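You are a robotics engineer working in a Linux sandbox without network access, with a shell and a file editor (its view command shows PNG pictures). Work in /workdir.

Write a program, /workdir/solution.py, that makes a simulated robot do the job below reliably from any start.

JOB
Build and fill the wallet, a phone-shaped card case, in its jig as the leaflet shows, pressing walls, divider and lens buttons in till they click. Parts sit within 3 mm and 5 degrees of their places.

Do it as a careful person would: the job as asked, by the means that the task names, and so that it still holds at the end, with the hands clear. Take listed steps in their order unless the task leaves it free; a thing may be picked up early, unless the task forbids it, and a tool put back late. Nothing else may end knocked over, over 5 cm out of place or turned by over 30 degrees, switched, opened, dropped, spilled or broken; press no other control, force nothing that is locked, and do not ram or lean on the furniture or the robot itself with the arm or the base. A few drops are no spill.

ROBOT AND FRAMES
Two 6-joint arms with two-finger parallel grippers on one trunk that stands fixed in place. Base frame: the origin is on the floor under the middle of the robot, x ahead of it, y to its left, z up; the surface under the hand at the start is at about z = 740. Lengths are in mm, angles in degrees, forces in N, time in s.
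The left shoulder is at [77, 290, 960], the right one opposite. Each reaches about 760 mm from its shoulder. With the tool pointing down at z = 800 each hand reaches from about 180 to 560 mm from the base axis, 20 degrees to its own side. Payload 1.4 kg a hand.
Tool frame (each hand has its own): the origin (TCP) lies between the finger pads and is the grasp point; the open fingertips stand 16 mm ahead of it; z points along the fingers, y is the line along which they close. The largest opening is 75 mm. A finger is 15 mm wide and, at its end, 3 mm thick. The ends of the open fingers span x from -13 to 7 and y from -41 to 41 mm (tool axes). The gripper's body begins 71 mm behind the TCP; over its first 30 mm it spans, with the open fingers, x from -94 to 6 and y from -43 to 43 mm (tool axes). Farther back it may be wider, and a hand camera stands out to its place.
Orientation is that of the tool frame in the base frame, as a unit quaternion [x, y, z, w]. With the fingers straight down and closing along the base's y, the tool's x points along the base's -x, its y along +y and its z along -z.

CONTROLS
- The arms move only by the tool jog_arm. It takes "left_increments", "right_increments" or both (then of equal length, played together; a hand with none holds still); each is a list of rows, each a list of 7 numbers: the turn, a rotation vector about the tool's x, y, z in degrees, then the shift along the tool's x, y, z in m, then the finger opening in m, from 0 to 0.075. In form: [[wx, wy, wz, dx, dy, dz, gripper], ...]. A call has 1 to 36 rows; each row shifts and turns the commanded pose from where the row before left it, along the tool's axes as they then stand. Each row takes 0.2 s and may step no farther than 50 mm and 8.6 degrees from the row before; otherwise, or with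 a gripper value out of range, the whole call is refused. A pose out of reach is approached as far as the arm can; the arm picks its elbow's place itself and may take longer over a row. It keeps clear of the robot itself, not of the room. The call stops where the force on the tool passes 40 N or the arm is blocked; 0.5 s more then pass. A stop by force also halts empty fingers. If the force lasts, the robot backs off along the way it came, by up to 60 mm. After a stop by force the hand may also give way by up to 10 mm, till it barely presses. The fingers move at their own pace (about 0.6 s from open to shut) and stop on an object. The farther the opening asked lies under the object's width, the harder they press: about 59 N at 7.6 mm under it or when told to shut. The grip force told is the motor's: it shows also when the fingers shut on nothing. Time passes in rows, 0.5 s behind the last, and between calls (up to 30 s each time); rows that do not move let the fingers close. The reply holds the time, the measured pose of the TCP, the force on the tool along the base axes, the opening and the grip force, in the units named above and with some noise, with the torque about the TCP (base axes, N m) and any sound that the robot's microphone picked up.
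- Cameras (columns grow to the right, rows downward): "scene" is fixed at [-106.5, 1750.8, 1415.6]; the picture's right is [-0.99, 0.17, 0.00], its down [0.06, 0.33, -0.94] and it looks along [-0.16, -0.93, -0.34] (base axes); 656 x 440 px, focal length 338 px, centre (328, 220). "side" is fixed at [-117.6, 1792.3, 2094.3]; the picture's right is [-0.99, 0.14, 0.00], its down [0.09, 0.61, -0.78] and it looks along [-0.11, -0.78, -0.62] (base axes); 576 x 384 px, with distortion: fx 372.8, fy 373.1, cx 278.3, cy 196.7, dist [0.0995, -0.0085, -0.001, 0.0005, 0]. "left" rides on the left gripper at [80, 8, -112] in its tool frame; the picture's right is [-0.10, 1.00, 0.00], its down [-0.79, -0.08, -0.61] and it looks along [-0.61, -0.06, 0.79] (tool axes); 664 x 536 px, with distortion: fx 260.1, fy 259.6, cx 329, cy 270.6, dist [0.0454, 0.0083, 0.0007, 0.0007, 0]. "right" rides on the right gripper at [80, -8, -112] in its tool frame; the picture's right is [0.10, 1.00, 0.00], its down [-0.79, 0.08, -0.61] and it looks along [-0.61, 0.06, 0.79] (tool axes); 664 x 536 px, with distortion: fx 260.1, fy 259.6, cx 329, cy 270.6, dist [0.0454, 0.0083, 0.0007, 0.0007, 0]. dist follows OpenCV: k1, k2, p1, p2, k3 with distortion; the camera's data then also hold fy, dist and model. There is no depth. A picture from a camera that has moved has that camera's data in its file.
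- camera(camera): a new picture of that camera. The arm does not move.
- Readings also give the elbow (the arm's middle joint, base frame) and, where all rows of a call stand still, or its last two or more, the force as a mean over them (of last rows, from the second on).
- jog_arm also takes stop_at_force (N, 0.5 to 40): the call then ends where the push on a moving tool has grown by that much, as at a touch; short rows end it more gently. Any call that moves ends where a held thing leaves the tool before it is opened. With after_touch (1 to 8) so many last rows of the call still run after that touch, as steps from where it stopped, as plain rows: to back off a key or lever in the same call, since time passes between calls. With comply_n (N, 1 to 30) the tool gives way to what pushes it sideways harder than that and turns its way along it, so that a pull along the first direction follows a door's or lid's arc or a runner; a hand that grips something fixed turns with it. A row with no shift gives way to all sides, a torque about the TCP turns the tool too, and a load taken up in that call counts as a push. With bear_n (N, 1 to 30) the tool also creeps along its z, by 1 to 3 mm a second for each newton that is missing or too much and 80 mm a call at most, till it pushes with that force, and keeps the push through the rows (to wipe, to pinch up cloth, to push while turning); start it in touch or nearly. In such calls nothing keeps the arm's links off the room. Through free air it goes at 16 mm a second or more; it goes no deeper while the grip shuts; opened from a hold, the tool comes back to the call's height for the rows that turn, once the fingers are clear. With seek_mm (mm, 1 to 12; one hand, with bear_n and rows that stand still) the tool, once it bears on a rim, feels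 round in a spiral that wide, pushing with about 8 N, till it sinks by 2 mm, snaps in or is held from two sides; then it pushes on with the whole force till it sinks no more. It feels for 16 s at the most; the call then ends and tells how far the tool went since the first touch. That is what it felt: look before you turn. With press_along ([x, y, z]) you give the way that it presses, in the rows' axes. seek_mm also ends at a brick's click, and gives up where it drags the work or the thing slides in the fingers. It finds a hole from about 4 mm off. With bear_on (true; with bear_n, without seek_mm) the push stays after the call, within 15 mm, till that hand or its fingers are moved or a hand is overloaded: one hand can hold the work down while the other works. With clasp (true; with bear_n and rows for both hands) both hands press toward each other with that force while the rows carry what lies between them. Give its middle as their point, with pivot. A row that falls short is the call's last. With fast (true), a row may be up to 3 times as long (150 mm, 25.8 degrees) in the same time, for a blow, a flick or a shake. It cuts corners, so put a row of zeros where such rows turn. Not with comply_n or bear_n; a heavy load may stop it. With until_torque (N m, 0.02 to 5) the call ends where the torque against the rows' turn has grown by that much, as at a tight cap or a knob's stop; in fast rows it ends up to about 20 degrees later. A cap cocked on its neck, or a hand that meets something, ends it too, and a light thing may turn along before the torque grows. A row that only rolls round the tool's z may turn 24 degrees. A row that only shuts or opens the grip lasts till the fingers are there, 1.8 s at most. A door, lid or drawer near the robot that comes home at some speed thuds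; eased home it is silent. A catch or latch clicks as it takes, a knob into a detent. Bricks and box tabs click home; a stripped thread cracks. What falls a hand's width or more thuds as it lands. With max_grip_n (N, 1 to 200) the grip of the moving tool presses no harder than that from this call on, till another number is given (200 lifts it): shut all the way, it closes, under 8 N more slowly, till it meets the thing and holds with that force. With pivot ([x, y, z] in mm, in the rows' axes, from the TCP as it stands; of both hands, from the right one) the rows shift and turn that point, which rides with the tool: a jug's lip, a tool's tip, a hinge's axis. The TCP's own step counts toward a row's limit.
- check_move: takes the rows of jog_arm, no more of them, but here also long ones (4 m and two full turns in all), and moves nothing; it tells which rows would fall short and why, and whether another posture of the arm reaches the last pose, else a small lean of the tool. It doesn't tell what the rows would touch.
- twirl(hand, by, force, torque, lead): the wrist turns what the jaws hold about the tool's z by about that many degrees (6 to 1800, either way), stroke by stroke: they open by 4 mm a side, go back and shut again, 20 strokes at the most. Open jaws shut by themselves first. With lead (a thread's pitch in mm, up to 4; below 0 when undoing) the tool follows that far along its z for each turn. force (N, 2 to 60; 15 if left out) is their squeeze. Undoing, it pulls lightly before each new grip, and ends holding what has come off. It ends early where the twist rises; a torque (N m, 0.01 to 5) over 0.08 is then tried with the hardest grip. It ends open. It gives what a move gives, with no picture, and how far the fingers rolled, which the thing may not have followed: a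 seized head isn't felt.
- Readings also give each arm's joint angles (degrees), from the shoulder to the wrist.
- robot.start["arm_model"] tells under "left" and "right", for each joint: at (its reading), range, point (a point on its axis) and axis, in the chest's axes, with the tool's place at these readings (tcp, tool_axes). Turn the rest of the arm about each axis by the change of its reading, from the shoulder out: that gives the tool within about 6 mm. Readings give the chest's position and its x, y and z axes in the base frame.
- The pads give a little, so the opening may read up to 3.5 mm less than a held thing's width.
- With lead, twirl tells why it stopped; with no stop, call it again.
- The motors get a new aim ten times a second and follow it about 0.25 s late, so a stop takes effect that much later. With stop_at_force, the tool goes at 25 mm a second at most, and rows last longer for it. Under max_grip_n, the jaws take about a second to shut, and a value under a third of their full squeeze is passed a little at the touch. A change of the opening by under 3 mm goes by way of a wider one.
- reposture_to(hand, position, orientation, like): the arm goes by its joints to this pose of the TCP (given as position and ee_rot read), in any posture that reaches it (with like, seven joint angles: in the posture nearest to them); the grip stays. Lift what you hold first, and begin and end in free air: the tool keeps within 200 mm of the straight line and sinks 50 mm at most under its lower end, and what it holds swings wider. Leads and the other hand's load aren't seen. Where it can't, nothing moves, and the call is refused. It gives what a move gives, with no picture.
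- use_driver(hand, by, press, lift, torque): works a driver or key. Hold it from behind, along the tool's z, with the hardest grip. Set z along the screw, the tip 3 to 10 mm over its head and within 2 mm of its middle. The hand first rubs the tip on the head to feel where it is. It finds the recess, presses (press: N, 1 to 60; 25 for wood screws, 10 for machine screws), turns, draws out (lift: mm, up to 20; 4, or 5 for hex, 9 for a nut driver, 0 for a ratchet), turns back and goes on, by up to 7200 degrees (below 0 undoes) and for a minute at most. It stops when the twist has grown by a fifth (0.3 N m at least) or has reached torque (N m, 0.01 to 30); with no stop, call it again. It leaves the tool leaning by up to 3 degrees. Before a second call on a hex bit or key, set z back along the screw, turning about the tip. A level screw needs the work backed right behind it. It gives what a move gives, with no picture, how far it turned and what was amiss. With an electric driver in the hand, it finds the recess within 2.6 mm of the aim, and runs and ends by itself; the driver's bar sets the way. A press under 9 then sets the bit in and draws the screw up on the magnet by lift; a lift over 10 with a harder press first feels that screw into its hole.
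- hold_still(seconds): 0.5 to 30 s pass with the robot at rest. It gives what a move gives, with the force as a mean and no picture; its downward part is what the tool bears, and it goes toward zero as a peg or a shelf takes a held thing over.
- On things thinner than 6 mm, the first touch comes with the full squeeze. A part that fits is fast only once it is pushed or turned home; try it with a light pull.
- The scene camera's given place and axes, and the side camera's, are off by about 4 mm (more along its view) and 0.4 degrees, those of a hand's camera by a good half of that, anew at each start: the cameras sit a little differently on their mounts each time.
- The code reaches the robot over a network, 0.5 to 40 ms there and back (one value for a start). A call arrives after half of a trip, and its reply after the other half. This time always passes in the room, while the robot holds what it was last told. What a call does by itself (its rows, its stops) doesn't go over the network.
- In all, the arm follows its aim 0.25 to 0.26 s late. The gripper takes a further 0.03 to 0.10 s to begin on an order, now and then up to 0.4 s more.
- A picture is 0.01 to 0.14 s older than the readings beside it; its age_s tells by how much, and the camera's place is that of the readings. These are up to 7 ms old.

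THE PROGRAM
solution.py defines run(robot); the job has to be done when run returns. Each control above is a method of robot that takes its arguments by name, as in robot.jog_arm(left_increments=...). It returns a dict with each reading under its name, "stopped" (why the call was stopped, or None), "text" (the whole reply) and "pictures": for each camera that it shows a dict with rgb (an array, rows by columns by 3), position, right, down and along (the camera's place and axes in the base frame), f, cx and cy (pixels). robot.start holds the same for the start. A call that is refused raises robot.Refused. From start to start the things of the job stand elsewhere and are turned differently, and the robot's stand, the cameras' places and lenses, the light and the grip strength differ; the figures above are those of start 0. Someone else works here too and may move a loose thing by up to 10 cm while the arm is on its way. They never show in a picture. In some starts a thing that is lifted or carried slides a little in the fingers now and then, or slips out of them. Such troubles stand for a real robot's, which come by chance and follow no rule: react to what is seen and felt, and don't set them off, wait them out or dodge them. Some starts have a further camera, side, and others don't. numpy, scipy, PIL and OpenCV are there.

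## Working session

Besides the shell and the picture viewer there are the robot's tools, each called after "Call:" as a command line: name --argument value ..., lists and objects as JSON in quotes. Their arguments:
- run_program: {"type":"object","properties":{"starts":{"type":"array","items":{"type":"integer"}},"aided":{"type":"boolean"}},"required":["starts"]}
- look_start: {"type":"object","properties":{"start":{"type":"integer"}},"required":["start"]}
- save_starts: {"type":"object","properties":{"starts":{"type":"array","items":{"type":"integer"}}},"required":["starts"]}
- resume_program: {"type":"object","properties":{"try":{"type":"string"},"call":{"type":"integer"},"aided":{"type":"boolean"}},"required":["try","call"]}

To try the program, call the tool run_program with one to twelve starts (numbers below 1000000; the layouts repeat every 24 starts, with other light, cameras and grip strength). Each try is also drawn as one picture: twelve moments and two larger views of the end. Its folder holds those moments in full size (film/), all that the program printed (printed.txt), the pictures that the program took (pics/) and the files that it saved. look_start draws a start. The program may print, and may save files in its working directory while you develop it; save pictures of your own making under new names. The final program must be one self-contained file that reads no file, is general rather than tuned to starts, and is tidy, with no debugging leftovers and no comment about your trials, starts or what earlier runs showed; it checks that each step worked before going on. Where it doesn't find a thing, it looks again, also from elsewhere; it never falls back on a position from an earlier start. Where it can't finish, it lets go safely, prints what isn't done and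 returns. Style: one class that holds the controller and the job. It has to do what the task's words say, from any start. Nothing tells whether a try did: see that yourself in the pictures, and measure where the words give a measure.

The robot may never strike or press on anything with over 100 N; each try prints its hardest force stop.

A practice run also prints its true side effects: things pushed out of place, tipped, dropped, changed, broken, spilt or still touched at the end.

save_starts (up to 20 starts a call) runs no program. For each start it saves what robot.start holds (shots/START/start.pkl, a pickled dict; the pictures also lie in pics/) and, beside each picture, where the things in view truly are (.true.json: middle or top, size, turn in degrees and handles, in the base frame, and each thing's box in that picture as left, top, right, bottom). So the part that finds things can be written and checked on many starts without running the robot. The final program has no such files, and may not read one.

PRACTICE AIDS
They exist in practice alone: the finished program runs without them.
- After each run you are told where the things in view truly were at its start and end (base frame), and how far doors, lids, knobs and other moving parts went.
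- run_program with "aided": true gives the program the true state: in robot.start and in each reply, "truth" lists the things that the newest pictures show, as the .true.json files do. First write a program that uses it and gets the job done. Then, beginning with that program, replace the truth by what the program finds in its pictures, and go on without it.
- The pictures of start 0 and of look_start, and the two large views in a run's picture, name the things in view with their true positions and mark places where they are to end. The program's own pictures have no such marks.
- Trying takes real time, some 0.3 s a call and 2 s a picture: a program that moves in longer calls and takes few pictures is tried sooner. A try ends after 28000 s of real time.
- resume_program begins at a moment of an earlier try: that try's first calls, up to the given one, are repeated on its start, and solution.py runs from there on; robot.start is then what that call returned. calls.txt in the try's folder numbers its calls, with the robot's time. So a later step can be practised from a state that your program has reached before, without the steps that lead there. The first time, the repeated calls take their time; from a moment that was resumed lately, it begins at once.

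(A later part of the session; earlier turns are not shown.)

Call:
run_program --starts '[3,7]' --aided true

```text
start 3: the program ran to its end; ended at 7 s after 5 calls; force stops 0; side effects: none; picture: runs/020_start3/film.png
truly, at the start (base frame, mm): sim pocket insert middle [459.0, -45.0, 759.0], turned 0.0 degrees; red sim card middle [287.0, 10.0, 756.0], turned -90.0 degrees; green sim card middle [287.0, -45.0, 756.0], turned -90.0 degrees; orange eject pin middle [287.0, -103.0, 757.0], turned -90.0 degrees; yellow travel card middle [283.0, -295.0, 756.0], turned -90.0 degrees; purple travel card middle [363.0, -295.0, 756.0], turned -90.0 degrees; blue wallet cover middle [455.0, -248.0, 761.0], turned -90.0 degrees; long wall strip middle [229.0, 49.0, 751.0], turned -175.0 degrees; long wall strip middle [407.0, 278.0, 751.0], turned -54.0 degrees; white end wall middle [465.0, 31.0, 753.0], turned -130.0 degrees; grey end wall middle [229.0, -92.0, 748.0], turned -51.0 degrees; divider strip middle [479.0, 261.0, 753.0], turned 159.0 degrees; black lens button middle [217.0, -207.0, 745.0], turned 160.0 degrees; black lens button middle [347.0, -410.0, 745.0], turned -74.0 degrees; slotted wallet back middle [375.0, -45.0, 751.0], turned -90.0 degrees; wallet parts board middle [375.0, -45.0, 748.0], turned -90.0 degrees
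truly, at the end (base frame, mm): sim pocket insert middle [459.0, -45.0, 759.0], turned 0.0 degrees; red sim card middle [287.0, 10.0, 756.0], turned -90.0 degrees; green sim card middle [287.0, -45.0, 756.0], turned -90.0 degrees; orange eject pin middle [287.0, -103.0, 757.0], turned -90.0 degrees; yellow travel card middle [283.0, -295.0, 756.0], turned -90.0 degrees; purple travel card middle [363.0, -295.0, 756.0], turned -90.0 degrees; blue wallet cover middle [455.0, -248.0, 761.0], turned -90.0 degrees; long wall strip middle [229.0, 49.0, 751.0], turned -175.0 degrees; long wall strip middle [407.0, 278.0, 751.0], turned -54.0 degrees; white end wall middle [465.0, 31.0, 753.0], turned -130.0 degrees; grey end wall middle [229.0, -92.0, 748.0], turned -51.0 degrees; divider strip middle [479.0, 261.0, 753.0], turned 159.0 degrees; black lens button middle [217.0, -207.0, 745.0], turned 160.0 degrees; black lens button middle [347.0, -410.0, 745.0], turned -74.0 degrees; slotted wallet back middle [375.0, -45.0, 751.0], turned -90.0 degrees; wallet parts board middle [375.0, -45.0, 748.0], turned -90.0 degrees
riment(p)
    ~~~~~~~~~~^^^
  File "solution.py", line 1909, in experiment
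    if not RESUME: return Dev(robot).work()
                          ~~~~~~~~~~~~~~~^^
  File "solution.py", line 1787, in work
    if not self.prepare():
           ~~~~~~~~~~~~^^
  File "solution.py", line 1779, in prepare
    if not all(self.find_board(arm) for arm in self.arms):
           ~~~^^^^^^^^^^^^^^^^^^^^^^^^^^^^^^^^^^^^^^^^^^^
  File "solution.py", line 1779, in <genexpr>
    if not all(self.find_board(arm) for arm in self.arms):
               ~~~~~~~~~~~~~~~^^^^^
  File "solution.py", line 1040, in find_board
    if self.search_table(arm, self.picture(arm)):
       ~~~~~~~~~~~~~~~~~^^^^^^^^^^^^^^^^^^^^^^^^
  File "solution.py", line 1031, in search_table
    self.locate(arm, view, best.pose)
    ~~~~~~~~~~~^^^^^^^^^^^^^^^^^^^^^^
TypeError: Dev.locate() takes 3 positional arguments but 4 were given

calls 5 real 10 s in calls 8 s

start 7: the program ran to its end; ended at 7 s after 5 calls; force stops 0; side effects: none; picture: runs/020_start7/film.png
truly, at the start (base frame, mm): sim pocket insert middle [559.0, -45.0, 759.0], turned 0.0 degrees; red sim card middle [387.0, 10.0, 756.0], turned -90.0 degrees; green sim card middle [387.0, -45.0, 756.0], turned -90.0 degrees; orange eject pin middle [387.0, -103.0, 757.0], turned -90.0 degrees; yellow travel card middle [383.0, -295.0, 756.0], turned -90.0 degrees; purple travel card middle [463.0, -295.0, 756.0], turned -90.0 degrees; blue wallet cover middle [555.0, -248.0, 761.0], turned -90.0 degrees; long wall strip middle [487.0, 46.0, 756.0], turned -170.0 degrees; long wall strip middle [363.0, 57.0, 753.0], turned -171.0 degrees; white end wall middle [533.0, 245.0, 753.0], turned 94.0 degrees; grey end wall middle [468.0, 156.0, 757.0], turned -118.0 degrees; divider strip middle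 [443.0, 261.0, 753.0], turned -90.0 degrees; black lens button middle [637.0, -338.0, 745.0], turned -137.0 degrees; black lens button middle [398.0, 101.0, 754.0], turned 147.0 degrees; slotted wallet back middle [475.0, -45.0, 751.0], turned -90.0 degrees; wallet parts board middle [475.0, -45.0, 748.0], turned -90.0 degrees
truly, at the end (base frame, mm): sim pocket insert middle [559.0, -45.0, 759.0], turned 0.0 degrees; red sim card middle [387.0, 10.0, 756.0], turned -90.0 degrees; green sim card middle [387.0, -45.0, 756.0], turned -90.0 degrees; orange eject pin middle [387.0, -103.0, 757.0], turned -90.0 degrees; yellow travel card middle [383.0, -295.0, 756.0], turned -90.0 degrees; purple travel card middle [463.0, -295.0, 756.0], turned -90.0 degrees; blue wallet cover middle [555.0, -248.0, 761.0], turned -90.0 degrees; long wall strip middle [487.0, 46.0, 756.0], turned -170.0 degrees; long wall strip middle [363.0, 57.0, 753.0], turned -171.0 degrees; white end wall middle [533.0, 245.0, 753.0], turned 94.0 degrees; grey end wall middle [468.0, 156.0, 757.0], turned -118.0 degrees; divider strip middle [443.0, 261.0, 753.0], turned -90.0 degrees; black lens button middle [637.0, -338.0, 745.0], turned -137.0 degrees; black lens button middle [398.0, 101.0, 754.0], turned 147.0 degrees; slotted wallet back middle [475.0, -45.0, 751.0], turned -90.0 degrees; wallet parts board middle [475.0, -45.0, 748.0], turned -90.0 degrees
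riment(p)
    ~~~~~~~~~~^^^
  File "solution.py", line 1909, in experiment
    if not RESUME: return Dev(robot).work()
                          ~~~~~~~~~~~~~~~^^
  File "solution.py", line 1787, in work
    if not self.prepare():
           ~~~~~~~~~~~~^^
  File "solution.py", line 1779, in prepare
    if not all(self.find_board(arm) for arm in self.arms):
           ~~~^^^^^^^^^^^^^^^^^^^^^^^^^^^^^^^^^^^^^^^^^^^
  File "solution.py", line 1779, in <genexpr>
    if not all(self.find_board(arm) for arm in self.arms):
               ~~~~~~~~~~~~~~~^^^^^
  File "solution.py", line 1040, in find_board
    if self.search_table(arm, self.picture(arm)):
       ~~~~~~~~~~~~~~~~~^^^^^^^^^^^^^^^^^^^^^^^^
  File "solution.py", line 1031, in search_table
    self.locate(arm, view, best.pose)
    ~~~~~~~~~~~^^^^^^^^^^^^^^^^^^^^^^
TypeError: Dev.locate() takes 3 positional arguments but 4 were given

calls 5 real 10 s in calls 7 s
```

```bash
cd /workdir && wc -l src/*.py dev/*.py && cat dev/h.py dev/full.py dev/mk.sh dev/show.sh /tmp/cfg.py
```

```text
   187 src/a_geom.py
   110 src/b_parts.py
   188 src/c_vision.py
   159 src/c_wsearch.py
   130 src/d_arm.py
   120 src/d_grasp.py
   323 src/e_ctrl.py
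   102 src/f_find.py
   167 src/f_plan.py
   310 src/g_job.py
    10 dev/aims.py
    69 dev/ba.py
    47 dev/base.py
    15 dev/det.py
    17 dev/det2.py
    13 dev/detshow.py
    19 dev/e1.py
    21 dev/e10.py
    49 dev/e11.py
    18 dev/e12.py
    33 dev/e13.py
    23 dev/e14.py
    21 dev/e2.py
    33 dev/e3.py
    15 dev/e4.py
    16 dev/e5.py
    29 dev/e6.py
    20 dev/e7.py
    40 dev/e8.py
    13 dev/e9.py
    35 dev/fitparts.py
    48 dev/fitparts2.py
    10 dev/fits.py
     5 dev/full.py
    32 dev/geo0.py
    15 dev/geo1.py
   111 dev/h.py
    34 dev/kin.py
    53 dev/lib.py
    13 dev/mont.py
    17 dev/planall.py
     5 dev/sheet.py
    14 dev/truthy.py
   190 dev/vis.py
  2899 total


# ================================================================ dev harness
import pickle, time, os, sys, traceback
np.set_printoptions(suppress=True, linewidth=200, precision=2)
LOG = []; FITS = 'fits'
def log(*a):
    LOG.append(' '.join(str(x) for x in a))
    with open('live.txt', 'a') as f: f.write(LOG[-1] + '\n')
class Proxy:
    def __init__(s, robot):
        s.r = robot; s.start = robot.start; s.Refused = robot.Refused; s.calls = []; s.truth = robot.start.get('truth')
    def __getattr__(s, name):
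        def call(**kw):
            t = time.time(); r = getattr(s.r, name)(**kw)
            if r.get('truth'): s.truth = r['truth']
            s.calls.append((name, kw, {k: ({c: {a: b for a, b in p.items() if a != 'rgb'} for c, p in v.items()} if k == 'pictures' else v) for k, v in r.items()}, time.time() - t))
            return r
        return call
def odd(text):
    return [l for l in text.split('\n') if l and not l.startswith(('left_', 'right_', 'clock', 'chest', 'right joints', 'left joints', 'truth'))]
class Dev(WalletBuilder):
    def n(s): return len(s.robot.calls) + getattr(s, 'before', 0)
    def jog(s, arm, aims, **o):
        ok = super().jog(arm, aims, **o)
        log(s.n(), 'jog', arm.name[0], len(aims), o or '', 'tip', (s.tool(arm) @ TIP)[:3, 3], 'F', arm.force, 'gap', arm.gap, s.reply[arm.name + '_finger_force'], s.reply['stopped'] or '', *odd(s.reply['text']))
        return ok
    def locate(s, arm, view):
        g = s.tool(arm); super().locate(arm, view)
        log(s.n(), 'look', arm.name[0], 'trust %.2f' % view.trust, 'innov', offset(s.tool(arm) @ TIP, g @ TIP))
    def converge(s, arm, miss, *a):
        n = s.n(); ok = super().converge(arm, miss, *a)
        log('   converge', ok, s.n() - n, '%.2f' % miss())
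        return ok
    def refit(s, part, views, *a, **k):
        f = super().refit(part, views, *a, **k)
        log('   refit', part.name, len(views), 'share %.2f n %d' % (f.share, f.count), 'moved', offset(f.pose, part.pose))
        for v in views: s.draw(v, [f], part.name, part)
        return f
    def find(s, part, views, *a, **k):
        f = super().find(part, views, *a, **k)
        if not f.merit: log('>> find', s.n(), part.name, 'NONE'); return f
        c = apply(f.pose, (part.shape.lo + part.shape.hi) / 2)
        log('>> find', s.n(), part.name, len(views), '%.2f/%.2f' % (f.score, f.share), 'lean %.0f' % lean(f.pose), c.round(), s.near_truth(part, f.pose) or '')
        for v in sorted([v for v in views if v], key=lambda v: norm(v.pose[:3, 3] - c))[:2]: s.draw(v, [f], part.name, part)
        return f
    def lose(s, part): log('>> LOSE', s.n(), part.name); super().lose(part)
    def rub(s, part, *a): log('>> RUB', s.n(), part.name, *a); super().rub(part, *a)
    def park(s, part): log('>> PARK', s.n(), part.name); super().park(part)
    def lay_aside(s, arm): log('>> ASIDE', s.n()); super().lay_aside(arm)
    def hand_over(s, way): log('>> HANDOVER', s.n()); r = super().hand_over(way); log('>> handed', s.n(), r and r.name); return r
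    def calibrate(s, arm): r = super().calibrate(arm); log('>> calib', s.n(), r, offset(arm.mount, arm.given_mount)); return r
    def near_truth(s, part, pose):
        c = apply(s.board_pose() @ pose, (part.shape.lo + part.shape.hi) / 2)
        ts = [t for t in s.robot.truth or [] if TRUE_NAME(part) in t['name']]
        t = min(ts, key=lambda t: norm(t['centre'] - c), default=None)
        return t and (t['centre'], t['yaw'], t['tilt'])
    def take(s, part, way):
        log('>> TAKE', s.n(), part.name, way.arm.name, 'cost %.1f' % way.cost, 'open %.0f %.0f' % (way.take.opening, way.put.opening), 'grip', way.grasp.grip[:3, 3], 'tilt %.0f' % lean(way.grasp.hand @ DOWN), 'H' if way.second else '')
        ok = super().take(part, way); log('>> took', s.n(), ok, 'gap', way.arm.gap, offset(way.arm.hold @ way.grasp.grip, way.grasp.hold @ way.grasp.grip) if ok else '')
        return ok
    def measure(s, arm, watched=False):
        h, part = arm.hold, arm.held; ok = super().measure(arm, watched); log('>> measure', s.n(), ok, watched, 'changed', offset(arm.hold @ arm.grasp.grip, h @ arm.grasp.grip))
        return ok
    def land(s, arm, hold, goal, within, newtons):
        n = s.n(); r = super().land(arm, hold, goal, within, newtons); s.landed = goal; log('>> land', n, s.n(), 'Fz', arm.force[2], 'clicks', s.clicks)
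        return r
    def look(s, arm):
        v = super().look(arm)
        if getattr(s, 'landed', None) is not None and arm.held: log('>>    at', misplaced(arm.held, s.landed))
        s.landed = None
        return v
    def seated(s, part):
        ok = super().seated(part); log('>> SEATED', s.n(), part.name, ok, misplaced(part, seat_of(part)) if part.pose is not None else None, s.near_truth(part, part.seat) or '', 'clock', s.reply['clock'])
        return ok
    def install(s, part):
        s.keep('k%d' % [p is part for p in s.parts].index(True)); return super().install(part)
    def draw(s, view, fits, name, part=None):
        k = 3; c = project(view, apply(fits[0].pose, (fits[0].shape.lo + fits[0].shape.hi) / 2))
        pts = project(view, apply(fits[0].pose, fits[0].shape.points)); w = int(np.clip(np.abs(pts - c).max() + 15, 45, 200)); k = 170 / w
        M = np.array([[k, 0, -(c[0] - w) * k], [0, k, -(c[1] - .8 * w) * k]])
        im = cv2.warpAffine(((view.rgb / 255.) ** .8 * 255).astype(np.uint8), M, (340, 272), flags=cv2.INTER_CUBIC)
        for f in fits:
            e = visible_edges(view, f, [t for t in s.things() if t is not part])
            for p in project(view, apply(f.pose, e.points)) @ M[:, :2].T + M[:, 2]:
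                cv2.circle(im, (int(p[0] * 8), int(p[1] * 8)), 5, (255, 0, 0), -1, cv2.LINE_AA, 3)
        cv2.putText(im, '%d %s %.2f' % (s.n(), name, fits[0].share), (3, 14), 0, .45, (255, 255, 0))
        os.makedirs(FITS, exist_ok=True); cv2.imwrite('%s/%04d_%d.jpg' % (FITS, s.n(), len(LOG)), im[..., ::-1], [1, 93])
    def keep(s, name):
        r = s.robot; s.robot = None
        pickle.dump((s.__dict__, len(r.calls) + getattr(s, 'before', 0)), open(name + '.pkl', 'wb')); s.robot = r
        log('KEEP', name, len(r.calls) + getattr(s, 'before', 0))
    def load(s, path):
        r = s.robot; d, n = pickle.load(open(path, 'rb')); s.__dict__.update(d); s.robot = r; s.before = n
    def true(s, name):
        out = []
        for t in s.robot.truth:
            if name in t['name']: out.append(t)
        return out
def run(robot):
    p = Proxy(robot); t0 = time.time()
    try:
        experiment(p)
    except Exception:
        log(traceback.format_exc()); print(traceback.format_exc()[-900:])
    open('log.txt', 'w').write('\n'.join(LOG) + '\n')
    pickle.dump(({k: ({c: {a: b for a, b in q.items() if a != 'rgb'} for c, q in v.items()} if k == 'pictures' else v) for k, v in p.start.items()}, p.calls), open('calls.pkl', 'wb'))
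    print('calls', len(p.calls), 'real %.0f s' % (time.time() - t0), 'in calls %.0f s' % sum(c[3] for c in p.calls))
def resumed(robot, path):
    w = Dev.__new__(Dev); w.robot = robot; w.load('/workdir/runs/' + path + '.pkl'); w.note(robot.start); return w
def TRUE_NAME(part): return {'strip': 'divider' if 'div' in part.name else 'long wall', 'lens': 'lens', 'cover': 'cover', 'insert': 'insert', 'pin': 'eject'}.get(part.kind, ' '.join(part.name.split()[:2]).replace(' card', ' travel'))
def experiment(robot):
    if not RESUME: return Dev(robot).work()
    w = resumed(robot, RESUME)
    for part in w.parts[FIRST:LAST]:
        if not w.install(part): log('>> FAILED', part.name); break
#!/bin/bash
# usage: dev/mk.sh [experiment.py]
cd /workdir
if [ -n "$1" ]; then cat src/*.py dev/h.py "$@" > solution.py; else cat src/*.py > solution.py; fi
python3 -m py_compile solution.py && wc -l solution.py
#!/bin/bash
# usage: dev/show.sh RUNPREFIX PATTERN [width]
for d in /workdir/runs/$1*; do echo "== $(basename $d)"; grep -E "$2" $d/live.txt | sed 's/  */ /g; s/\[ /[/g; s/ \]/]/g; s/^>> //; s/\.0,/,/g' | cut -c1-${3:-130}; done
RESUME, FIRST, LAST = None, 0, 14
```

```bash
cd /workdir && cat src/a_geom.py src/b_parts.py
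```

```text
"""Builds and fills the card case wallet with two soft arms.

Lengths are in mm and angles in degrees. Poses are 4 x 4 matrices. Unless a name says
otherwise they are in the board's frame: x along the parts board toward its cards, y across
it toward the leaflet, z the height over the floor.

The joint readings are some degrees off, so the hand cameras do the measuring: each picture
is located by the edges of the board, and each part by its own edges in those pictures.
"""
import itertools
from types import SimpleNamespace as Record

import cv2
import numpy as np
from scipy.optimize import linprog
from scipy.spatial.distance import cdist
from scipy.spatial.transform import Rotation


# ---------------------------------------------------------------- poses

def rot(v):
    return cv2.Rodrigues(np.radians(np.asarray(v, float)))[0]


def rotvec(T):
    return np.degrees(cv2.Rodrigues(np.ascontiguousarray(T[:3, :3]))[0].ravel())


def frame(p=(0, 0, 0), R=np.eye(3)):
    T = np.eye(4)
    T[:3, :3], T[:3, 3] = R, p
    return T


def shift(x=0, y=0, z=0):
    return frame((x, y, z))


def turn(x=0, y=0, z=0):
    return frame(R=rot((x, y, z)))


def inv(T):
    return frame(-T[:3, :3].T @ T[:3, 3], T[:3, :3].T)


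def apply(T, points):
    return np.asarray(points, float) @ T[:3, :3].T + T[:3, 3]


def norm(v):
    return np.linalg.norm(v, axis=-1)


def unit(v):
    return v / (norm(v)[..., None] + 1e-12)


def nudge(T, d):
    """T shifted by d[:3] and turned about its own origin by d[3:], both in the outer axes."""
    return frame(T[:3, 3] + d[:3], rot(d[3:]) @ T[:3, :3])


def offset(T, T0):
    """The nudge that takes T0 to T."""
    return np.r_[T[:3, 3] - T0[:3, 3], rotvec(T[:3, :3] @ T0[:3, :3].T)]


def near(T, T0, mm, degrees):
    d = offset(T, T0)
    return norm(d[:3]) <= mm and norm(d[3:]) <= degrees


def lean(T):
    """The angle between a pose's z and the vertical."""
    return np.degrees(np.arccos(np.clip(T[2, 2], -1, 1)))


def heading(T):
    return np.degrees(np.arctan2(T[1, 0] - T[0, 1], T[0, 0] + T[1, 1]))


# ---------------------------------------------------------------- shapes

def arc(x, y, r, start, end, n=5):
    a = np.radians(np.linspace(start, end, n + 1))
    return np.c_[x + r * np.cos(a), y + r * np.sin(a)]


def box(x, y, w, h, r=0, n=5):
    """A rectangle about (x, y); r rounds its corners in n steps."""
    corners = enumerate(((1, -1), (1, 1), (-1, 1), (-1, -1)))
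    return np.vstack([arc(x + i * (w / 2 - r), y + j * (h / 2 - r), r, 90 * k - 90, 90 * k, n if r else 0)
                      for k, (i, j) in corners])


def notched(x, y, w, h, cut, side=1):
    """A rectangle with one corner cut off."""
    w, h = w / 2, h / 2
    return np.array([(w, -h), (w, h - cut), (w - cut, h), (-w, h), (-w, -h)]) * (1, side) + (x, y)


def disc(x, y, r):
    return arc(x, y, r, 0, 360, 20)[:-1]


def make_shape(*layers, pitch=2.0):
    """A rigid thing of layers (outlines, bottom, top, colour), with points along all its edges."""
    shape = Record(layers=[])
    points, along = [], []
    for rings, z0, z1, colour in layers:
        start = np.vstack(rings)
        run = np.vstack([np.roll(r, -1, 0) - r for r in rings])
        before = np.vstack([r - np.roll(r, 1, 0) for r in rings])
        shape.layers.append(Record(start=start, run=run, colour=np.array(colour, float),
                                   lo=np.r_[start.min(0), z0], hi=np.r_[start.max(0), z1]))
        for p, d, b in zip(start, run, before):
            n = norm(d) / pitch
            n = max(1, round(min(n, 20 + n / 3)))
            for z in (z0, z1) if z1 - z0 > 1.2 else (z1,):
                points += [(*(p + d * (i + .5) / n), z) for i in range(n)]
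                along += [(*unit(d), 0)] * n
            if z1 - z0 > 2 and unit(d) @ unit(b) < .8:
                n = max(1, round((z1 - z0) / pitch))
                points += [(*p, z0 + (z1 - z0) * (i + .5) / n) for i in range(n)]
                along += [(0, 0, 1)] * n
    shape.points, shape.along = np.array(points), np.array(along, float)
    shape.lo = np.min([layer.lo for layer in shape.layers], 0)
    shape.hi = np.max([layer.hi for layer in shape.layers], 0)
    return shape


def cast(shape, origin, rays, depth):
    """Shortens depth to where each ray meets the shape; gives those rays' mask, colours and normals."""
    hit, colours, normals = np.zeros(len(rays), bool), np.zeros_like(rays), np.zeros_like(rays)
    per = 1 / np.where(np.abs(rays) < 1e-9, 1e-9, rays)

    def crossing(bounds, k):
        a, b = (bounds.lo - origin - .01) * per[k], (bounds.hi - origin + .01) * per[k]
        enter, leave = np.minimum(a, b).max(1), np.maximum(a, b).min(1)
        return k[(enter <= leave) & (enter < depth[k]) & (leave > 0)]

    some = crossing(shape, np.arange(len(rays)))
    for layer in shape.layers if len(some) else ():
        k = crossing(layer, some)
        if not len(k):
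            continue
        d, e, w = rays[k], layer.run, layer.start - origin[:2]
        across = d[:, :1] * e[:, 1] - d[:, 1:2] * e[:, 0]
        across[np.abs(across) < 1e-12] = 1e-12
        side = (w[:, 0] * e[:, 1] - w[:, 1] * e[:, 0]) / across
        share = (w[:, 0] * d[:, 1:2] - w[:, 1] * d[:, :1]) / across
        on = (share >= 0) & (share < 1)
        cap = (np.where(d[:, 2] < 0, layer.hi[2], layer.lo[2]) - origin[2]) * per[k, 2]
        cap[((on & (side > cap[:, None])).sum(1) % 2 == 0) | (cap <= 0)] = np.inf
        z = origin[2] + side * d[:, 2:]
        side = np.where(on & (z >= layer.lo[2]) & (z <= layer.hi[2]) & (side > 0), side, np.inf)
        facing = np.c_[unit(e[side.argmin(1)])[:, ::-1] * (1, -1), np.zeros(len(k))]
        facing[cap <= side.min(1)] = (0, 0, 1)
        facing *= -np.sign((facing * d).sum(1))[:, None]
        first = np.minimum(cap, side.min(1))
        nearer = first < depth[k]
        k = k[nearer]
        depth[k], colours[k], normals[k], hit[k] = first[nearer], layer.colour, facing[nearer], True
    return hit, colours, normals


def clearance(shape, points, limit=15.):
    """How far each point lies outside the shape (below 0: inside), up to limit."""
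    out = np.full(len(points), limit)
    some = np.flatnonzero(((points > shape.lo - limit) & (points < shape.hi + limit)).all(1))
    for layer in shape.layers if len(some) else ():
        k = some[((points[some] > layer.lo - limit) & (points[some] < layer.hi + limit)).all(1)]
        if not len(k):
            continue
        w, e = points[k, None, :2] - layer.start, layer.run
        share = np.clip((w * e).sum(2) / (e * e).sum(1), 0, 1)
        flat = norm(w - share[..., None] * e).min(1)
        spans = (w[..., 1] < 0) != (w[..., 1] < e[:, 1])
        left = (e[:, 0] * w[..., 1] > e[:, 1] * w[..., 0]) == (e[:, 1] > 0)
        flat[(spans & left).sum(1) % 2 == 1] *= -1
        high = np.maximum(layer.lo[2] - points[k, 2], points[k, 2] - layer.hi[2])
        apart = np.where((flat > 0) & (high > 0), np.hypot(flat, high), np.maximum(flat, high))
        out[k] = np.minimum(out[k], apart)
    return out



# ---------------------------------------------------------------- the kit

TABLE, GREY, DARK, WHITE = (48, 47, 53), (80, 80, 88), (57, 58, 62), (200, 202, 205)
TABLE_Z, BOARD_Z, BACK_Z, STAND_Z = 740., 749., 753.4, 756.
TABLE_EDGE = -222.
WALL, WALL_HEIGHT, TAB, TAB_HEIGHT = 4.4, 7.8, 2.4, 2.4
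OUTLINE = box(0, 0, 162.2, 76.2, 11)


def board_shape():
    corner = np.array([(89.6, 46.6), (59, 46.6), (59, 38.3), (81.3, 38.3), (81.3, 16), (89.6, 16)])
    racks = [[box(-205.2, y, 115.2, 10.5), box(-237.2, y, 20.5, 3.1), box(-173.2, y, 20.5, 3.1)] for y in (92, 52)]
    racks += [[box(-205.2, 12, 69.1, 10.5), box(-205.2, 12, 22.5, 3.1)],
              [box(-245.3, -68, 30.6, 79)], [box(-175.2, -68, 30.6, 79)]]
    return make_shape(([box(0, 0, 619.4, 248.4)], TABLE_Z, BOARD_Z, GREY),
                      *[([corner * sides], BOARD_Z, 752.5, DARK) for sides in itertools.product((-1, 1), repeat=2)],
                      *[(rings, BOARD_Z, 754, DARK) for rings in racks],
                      *[([box(150.1, y, 18.1, 18.1), box(150.1, y, 12, 12)], BOARD_Z, 754, (125, 125, 130))
                        for y in (-30, -85)])


def back_shape():
    slots = [box(x, y, 20.5, 3.1) for x in (-32, 32) for y in (-34.3, 34.3)]
    slots += [box(-77.3, 0, 3.1, 32.4), box(77.3, 15, 3.1, 12.4), box(77.3, -15, 3.1, 12.4), box(31, 0, 3.1, 22.5)]
    return make_shape(([OUTLINE, *slots, notched(54, 0, 36.7, 58.7, 7.2)], 750.8, BACK_Z, WHITE),
                      ([box(54, 0, 40, 62)], 750.7, 750.8, (166, 167, 175)),
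                      ([OUTLINE], BOARD_Z, 750.7, (128, 129, 137)))


def insert_shape():
    outline = notched(0, 0, 36.1, 58.1, 7.2)
    pin = np.array([(-14.7, -25.3), (.7, -25.3), (.7, -21.25), (14.5, -21.25), (14.5, -17.95), (.7, -17.95),
                    (.7, -13.9), (-14.7, -13.9)])
    return make_shape(([outline, box(-1.5, 17, 26.4, 16.4), box(-1.5, -2.05, 26.4, 16.4), pin], 4.7, 6, (206, 202, 184)),
                      ([box(0, -1, 32, 53)], 4.6, 4.7, (168, 162, 146)), ([outline], 0, 4.6, (206, 202, 184)))


def sim_shape(colour):
    return make_shape(([notched(0, 0, 25, 15, 3, -1)], 0, .8, colour), ([box(-4.1, 0, 10, 9.2, 1, 1)], .8, .85, (225, 190, 90)))


def pin_shape():
    return make_shape(([box(0, 0, 14, 10, 2.5, 3)], 0, 2.4, (195, 122, 75)), ([box(13, 0, 12, 1.2)], .6, 1.7, (180, 180, 185)))


def card_shape(colour):
    stripes = [box(x, 0, 5.3, 53.6) @ np.array([(1, 0), (.353, 1)]) for x in (-24, 24)]
    return make_shape(([box(0, 0, 85.6, 54, 3, 3)], 0, .8, colour), (stripes, .8, .85, WHITE))


def cover_shape():
    holes = [disc(56, y, 5.8) for y in (-12, 12)]
    return make_shape(([OUTLINE], 0, 4, (72, 92, 142)), ([box(56, 0, 26, 54, 7, 1), *holes], 4, 10, (188, 191, 199)),
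                      (holes, 4, 4.05, (56, 64, 94)))


def strip_shape(length, height, tabs):
    return make_shape(([box(0, 0, length, WALL)], 0, height, WHITE),
                      ([box(x, 0, size, TAB) for x, size in tabs], -TAB_HEIGHT, 0, WHITE))


def end_wall_shape(colour, tabs, shelf=0):
    """Along x like a strip, with its arms toward +y."""
    w, r, t = 36.55, 9.2, WALL
    ring = np.vstack([(w, 22.3), (w - t, 22.3), arc(w - r, r - t / 2, r - t, 0, -90, 3),
                      arc(r - w, r - t / 2, r - t, -90, -180, 3), (t - w, 22.3), (-w, 22.3),
                      arc(r - w, r - t / 2, r, 180, 270, 3), arc(w - r, r - t / 2, r, 270, 360, 3)])
    layers = [([ring], 0, WALL_HEIGHT, colour), ([box(x, 0, size, TAB) for x, size in tabs], -TAB_HEIGHT, 0, colour)]
    if shelf:
        layers.append(([box(0, (shelf + t / 2) / 2, 2 * (w - t), shelf - t / 2)], 0, 5.7, colour))
    return make_shape(*layers)


def lens_shape():
    return make_shape(([disc(0, 0, 5.7)], 7, 7.05, (42, 58, 105)), ([disc(0, 0, 8.45)], 0, 7, (60, 59, 63)),
                      ([disc(0, 0, 5.3)], -4, 0, WHITE))


def leaflet_shape():
    return make_shape(([box(0, 150, 480, 320)], -20, 8, WHITE), pitch=20)


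def make_parts():
    """The parts in the leaflet's order, each with its seat, the part that this seat is on, and its stand on the board."""
    def part(name, kind, shape, seat, stand=None, host=None):
        pose = None if stand is None else shift(*stand[:2], STAND_Z) @ turn(z=stand[2])
        return Record(name=name, kind=kind, shape=shape, seat=seat, host=host, pose=pose, on_stand=bool(stand),
                      landmark=bool(stand), examined=False, last_place=None, not_at=[], clicked=False, done=False)

    long_wall, lens = strip_shape(109, WALL_HEIGHT, ((-32, 19.8), (32, 19.8))), lens_shape()
    insert = part('insert', 'insert', insert_shape(), shift(53.8, 0, 750.8), (0, 84, 90))
    cover = part('cover', 'cover', cover_shape(), shift(0, 0, BACK_Z + WALL_HEIGHT), (203, 80, 0))
    return [insert,
            part('red sim', 'sim', sim_shape((170, 82, 70)), insert.seat @ shift(-1.5, 17, 4.7), (-55, -88, 0), insert),
            part('green sim', 'sim', sim_shape((78, 135, 92)), insert.seat @ shift(-1.5, -2.05, 4.7), (0, -88, 0), insert),
            part('eject pin', 'pin', pin_shape(), insert.seat @ shift(-7, -19.6, 4.7), (51.4, -88, 0), insert),
            part('divider', 'strip', strip_shape(63, 6, ((0, 21.8),)), shift(31, 0, BACK_Z) @ turn(z=90)),
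            part('far long wall', 'strip', long_wall, shift(0, 34.3, BACK_Z)),
            part('near long wall', 'strip', long_wall, shift(0, -34.3, BACK_Z)),
            part('grey end wall', 'end', end_wall_shape((128, 129, 137), ((0, 31.7),), 14.3),
                 shift(-77.3, 0, BACK_Z) @ turn(z=-90)),
            part('white end wall', 'end', end_wall_shape(WHITE, ((-15, 11.7), (15, 11.7))),
                 shift(77.3, 0, BACK_Z) @ turn(z=90)),
            part('yellow card', 'card', card_shape((208, 180, 80)), shift(-17, 0, BACK_Z), (250, -92, 0)),
            part('purple card', 'card', card_shape((112, 78, 148)), shift(-17, 0, BACK_Z + .8), (250, -12, 0)),
            cover,
            part('far lens', 'lens', lens, cover.seat @ shift(56, 12, 10), host=cover),
            part('near lens', 'lens', lens, cover.seat @ shift(56, -12, 10), host=cover)]
```

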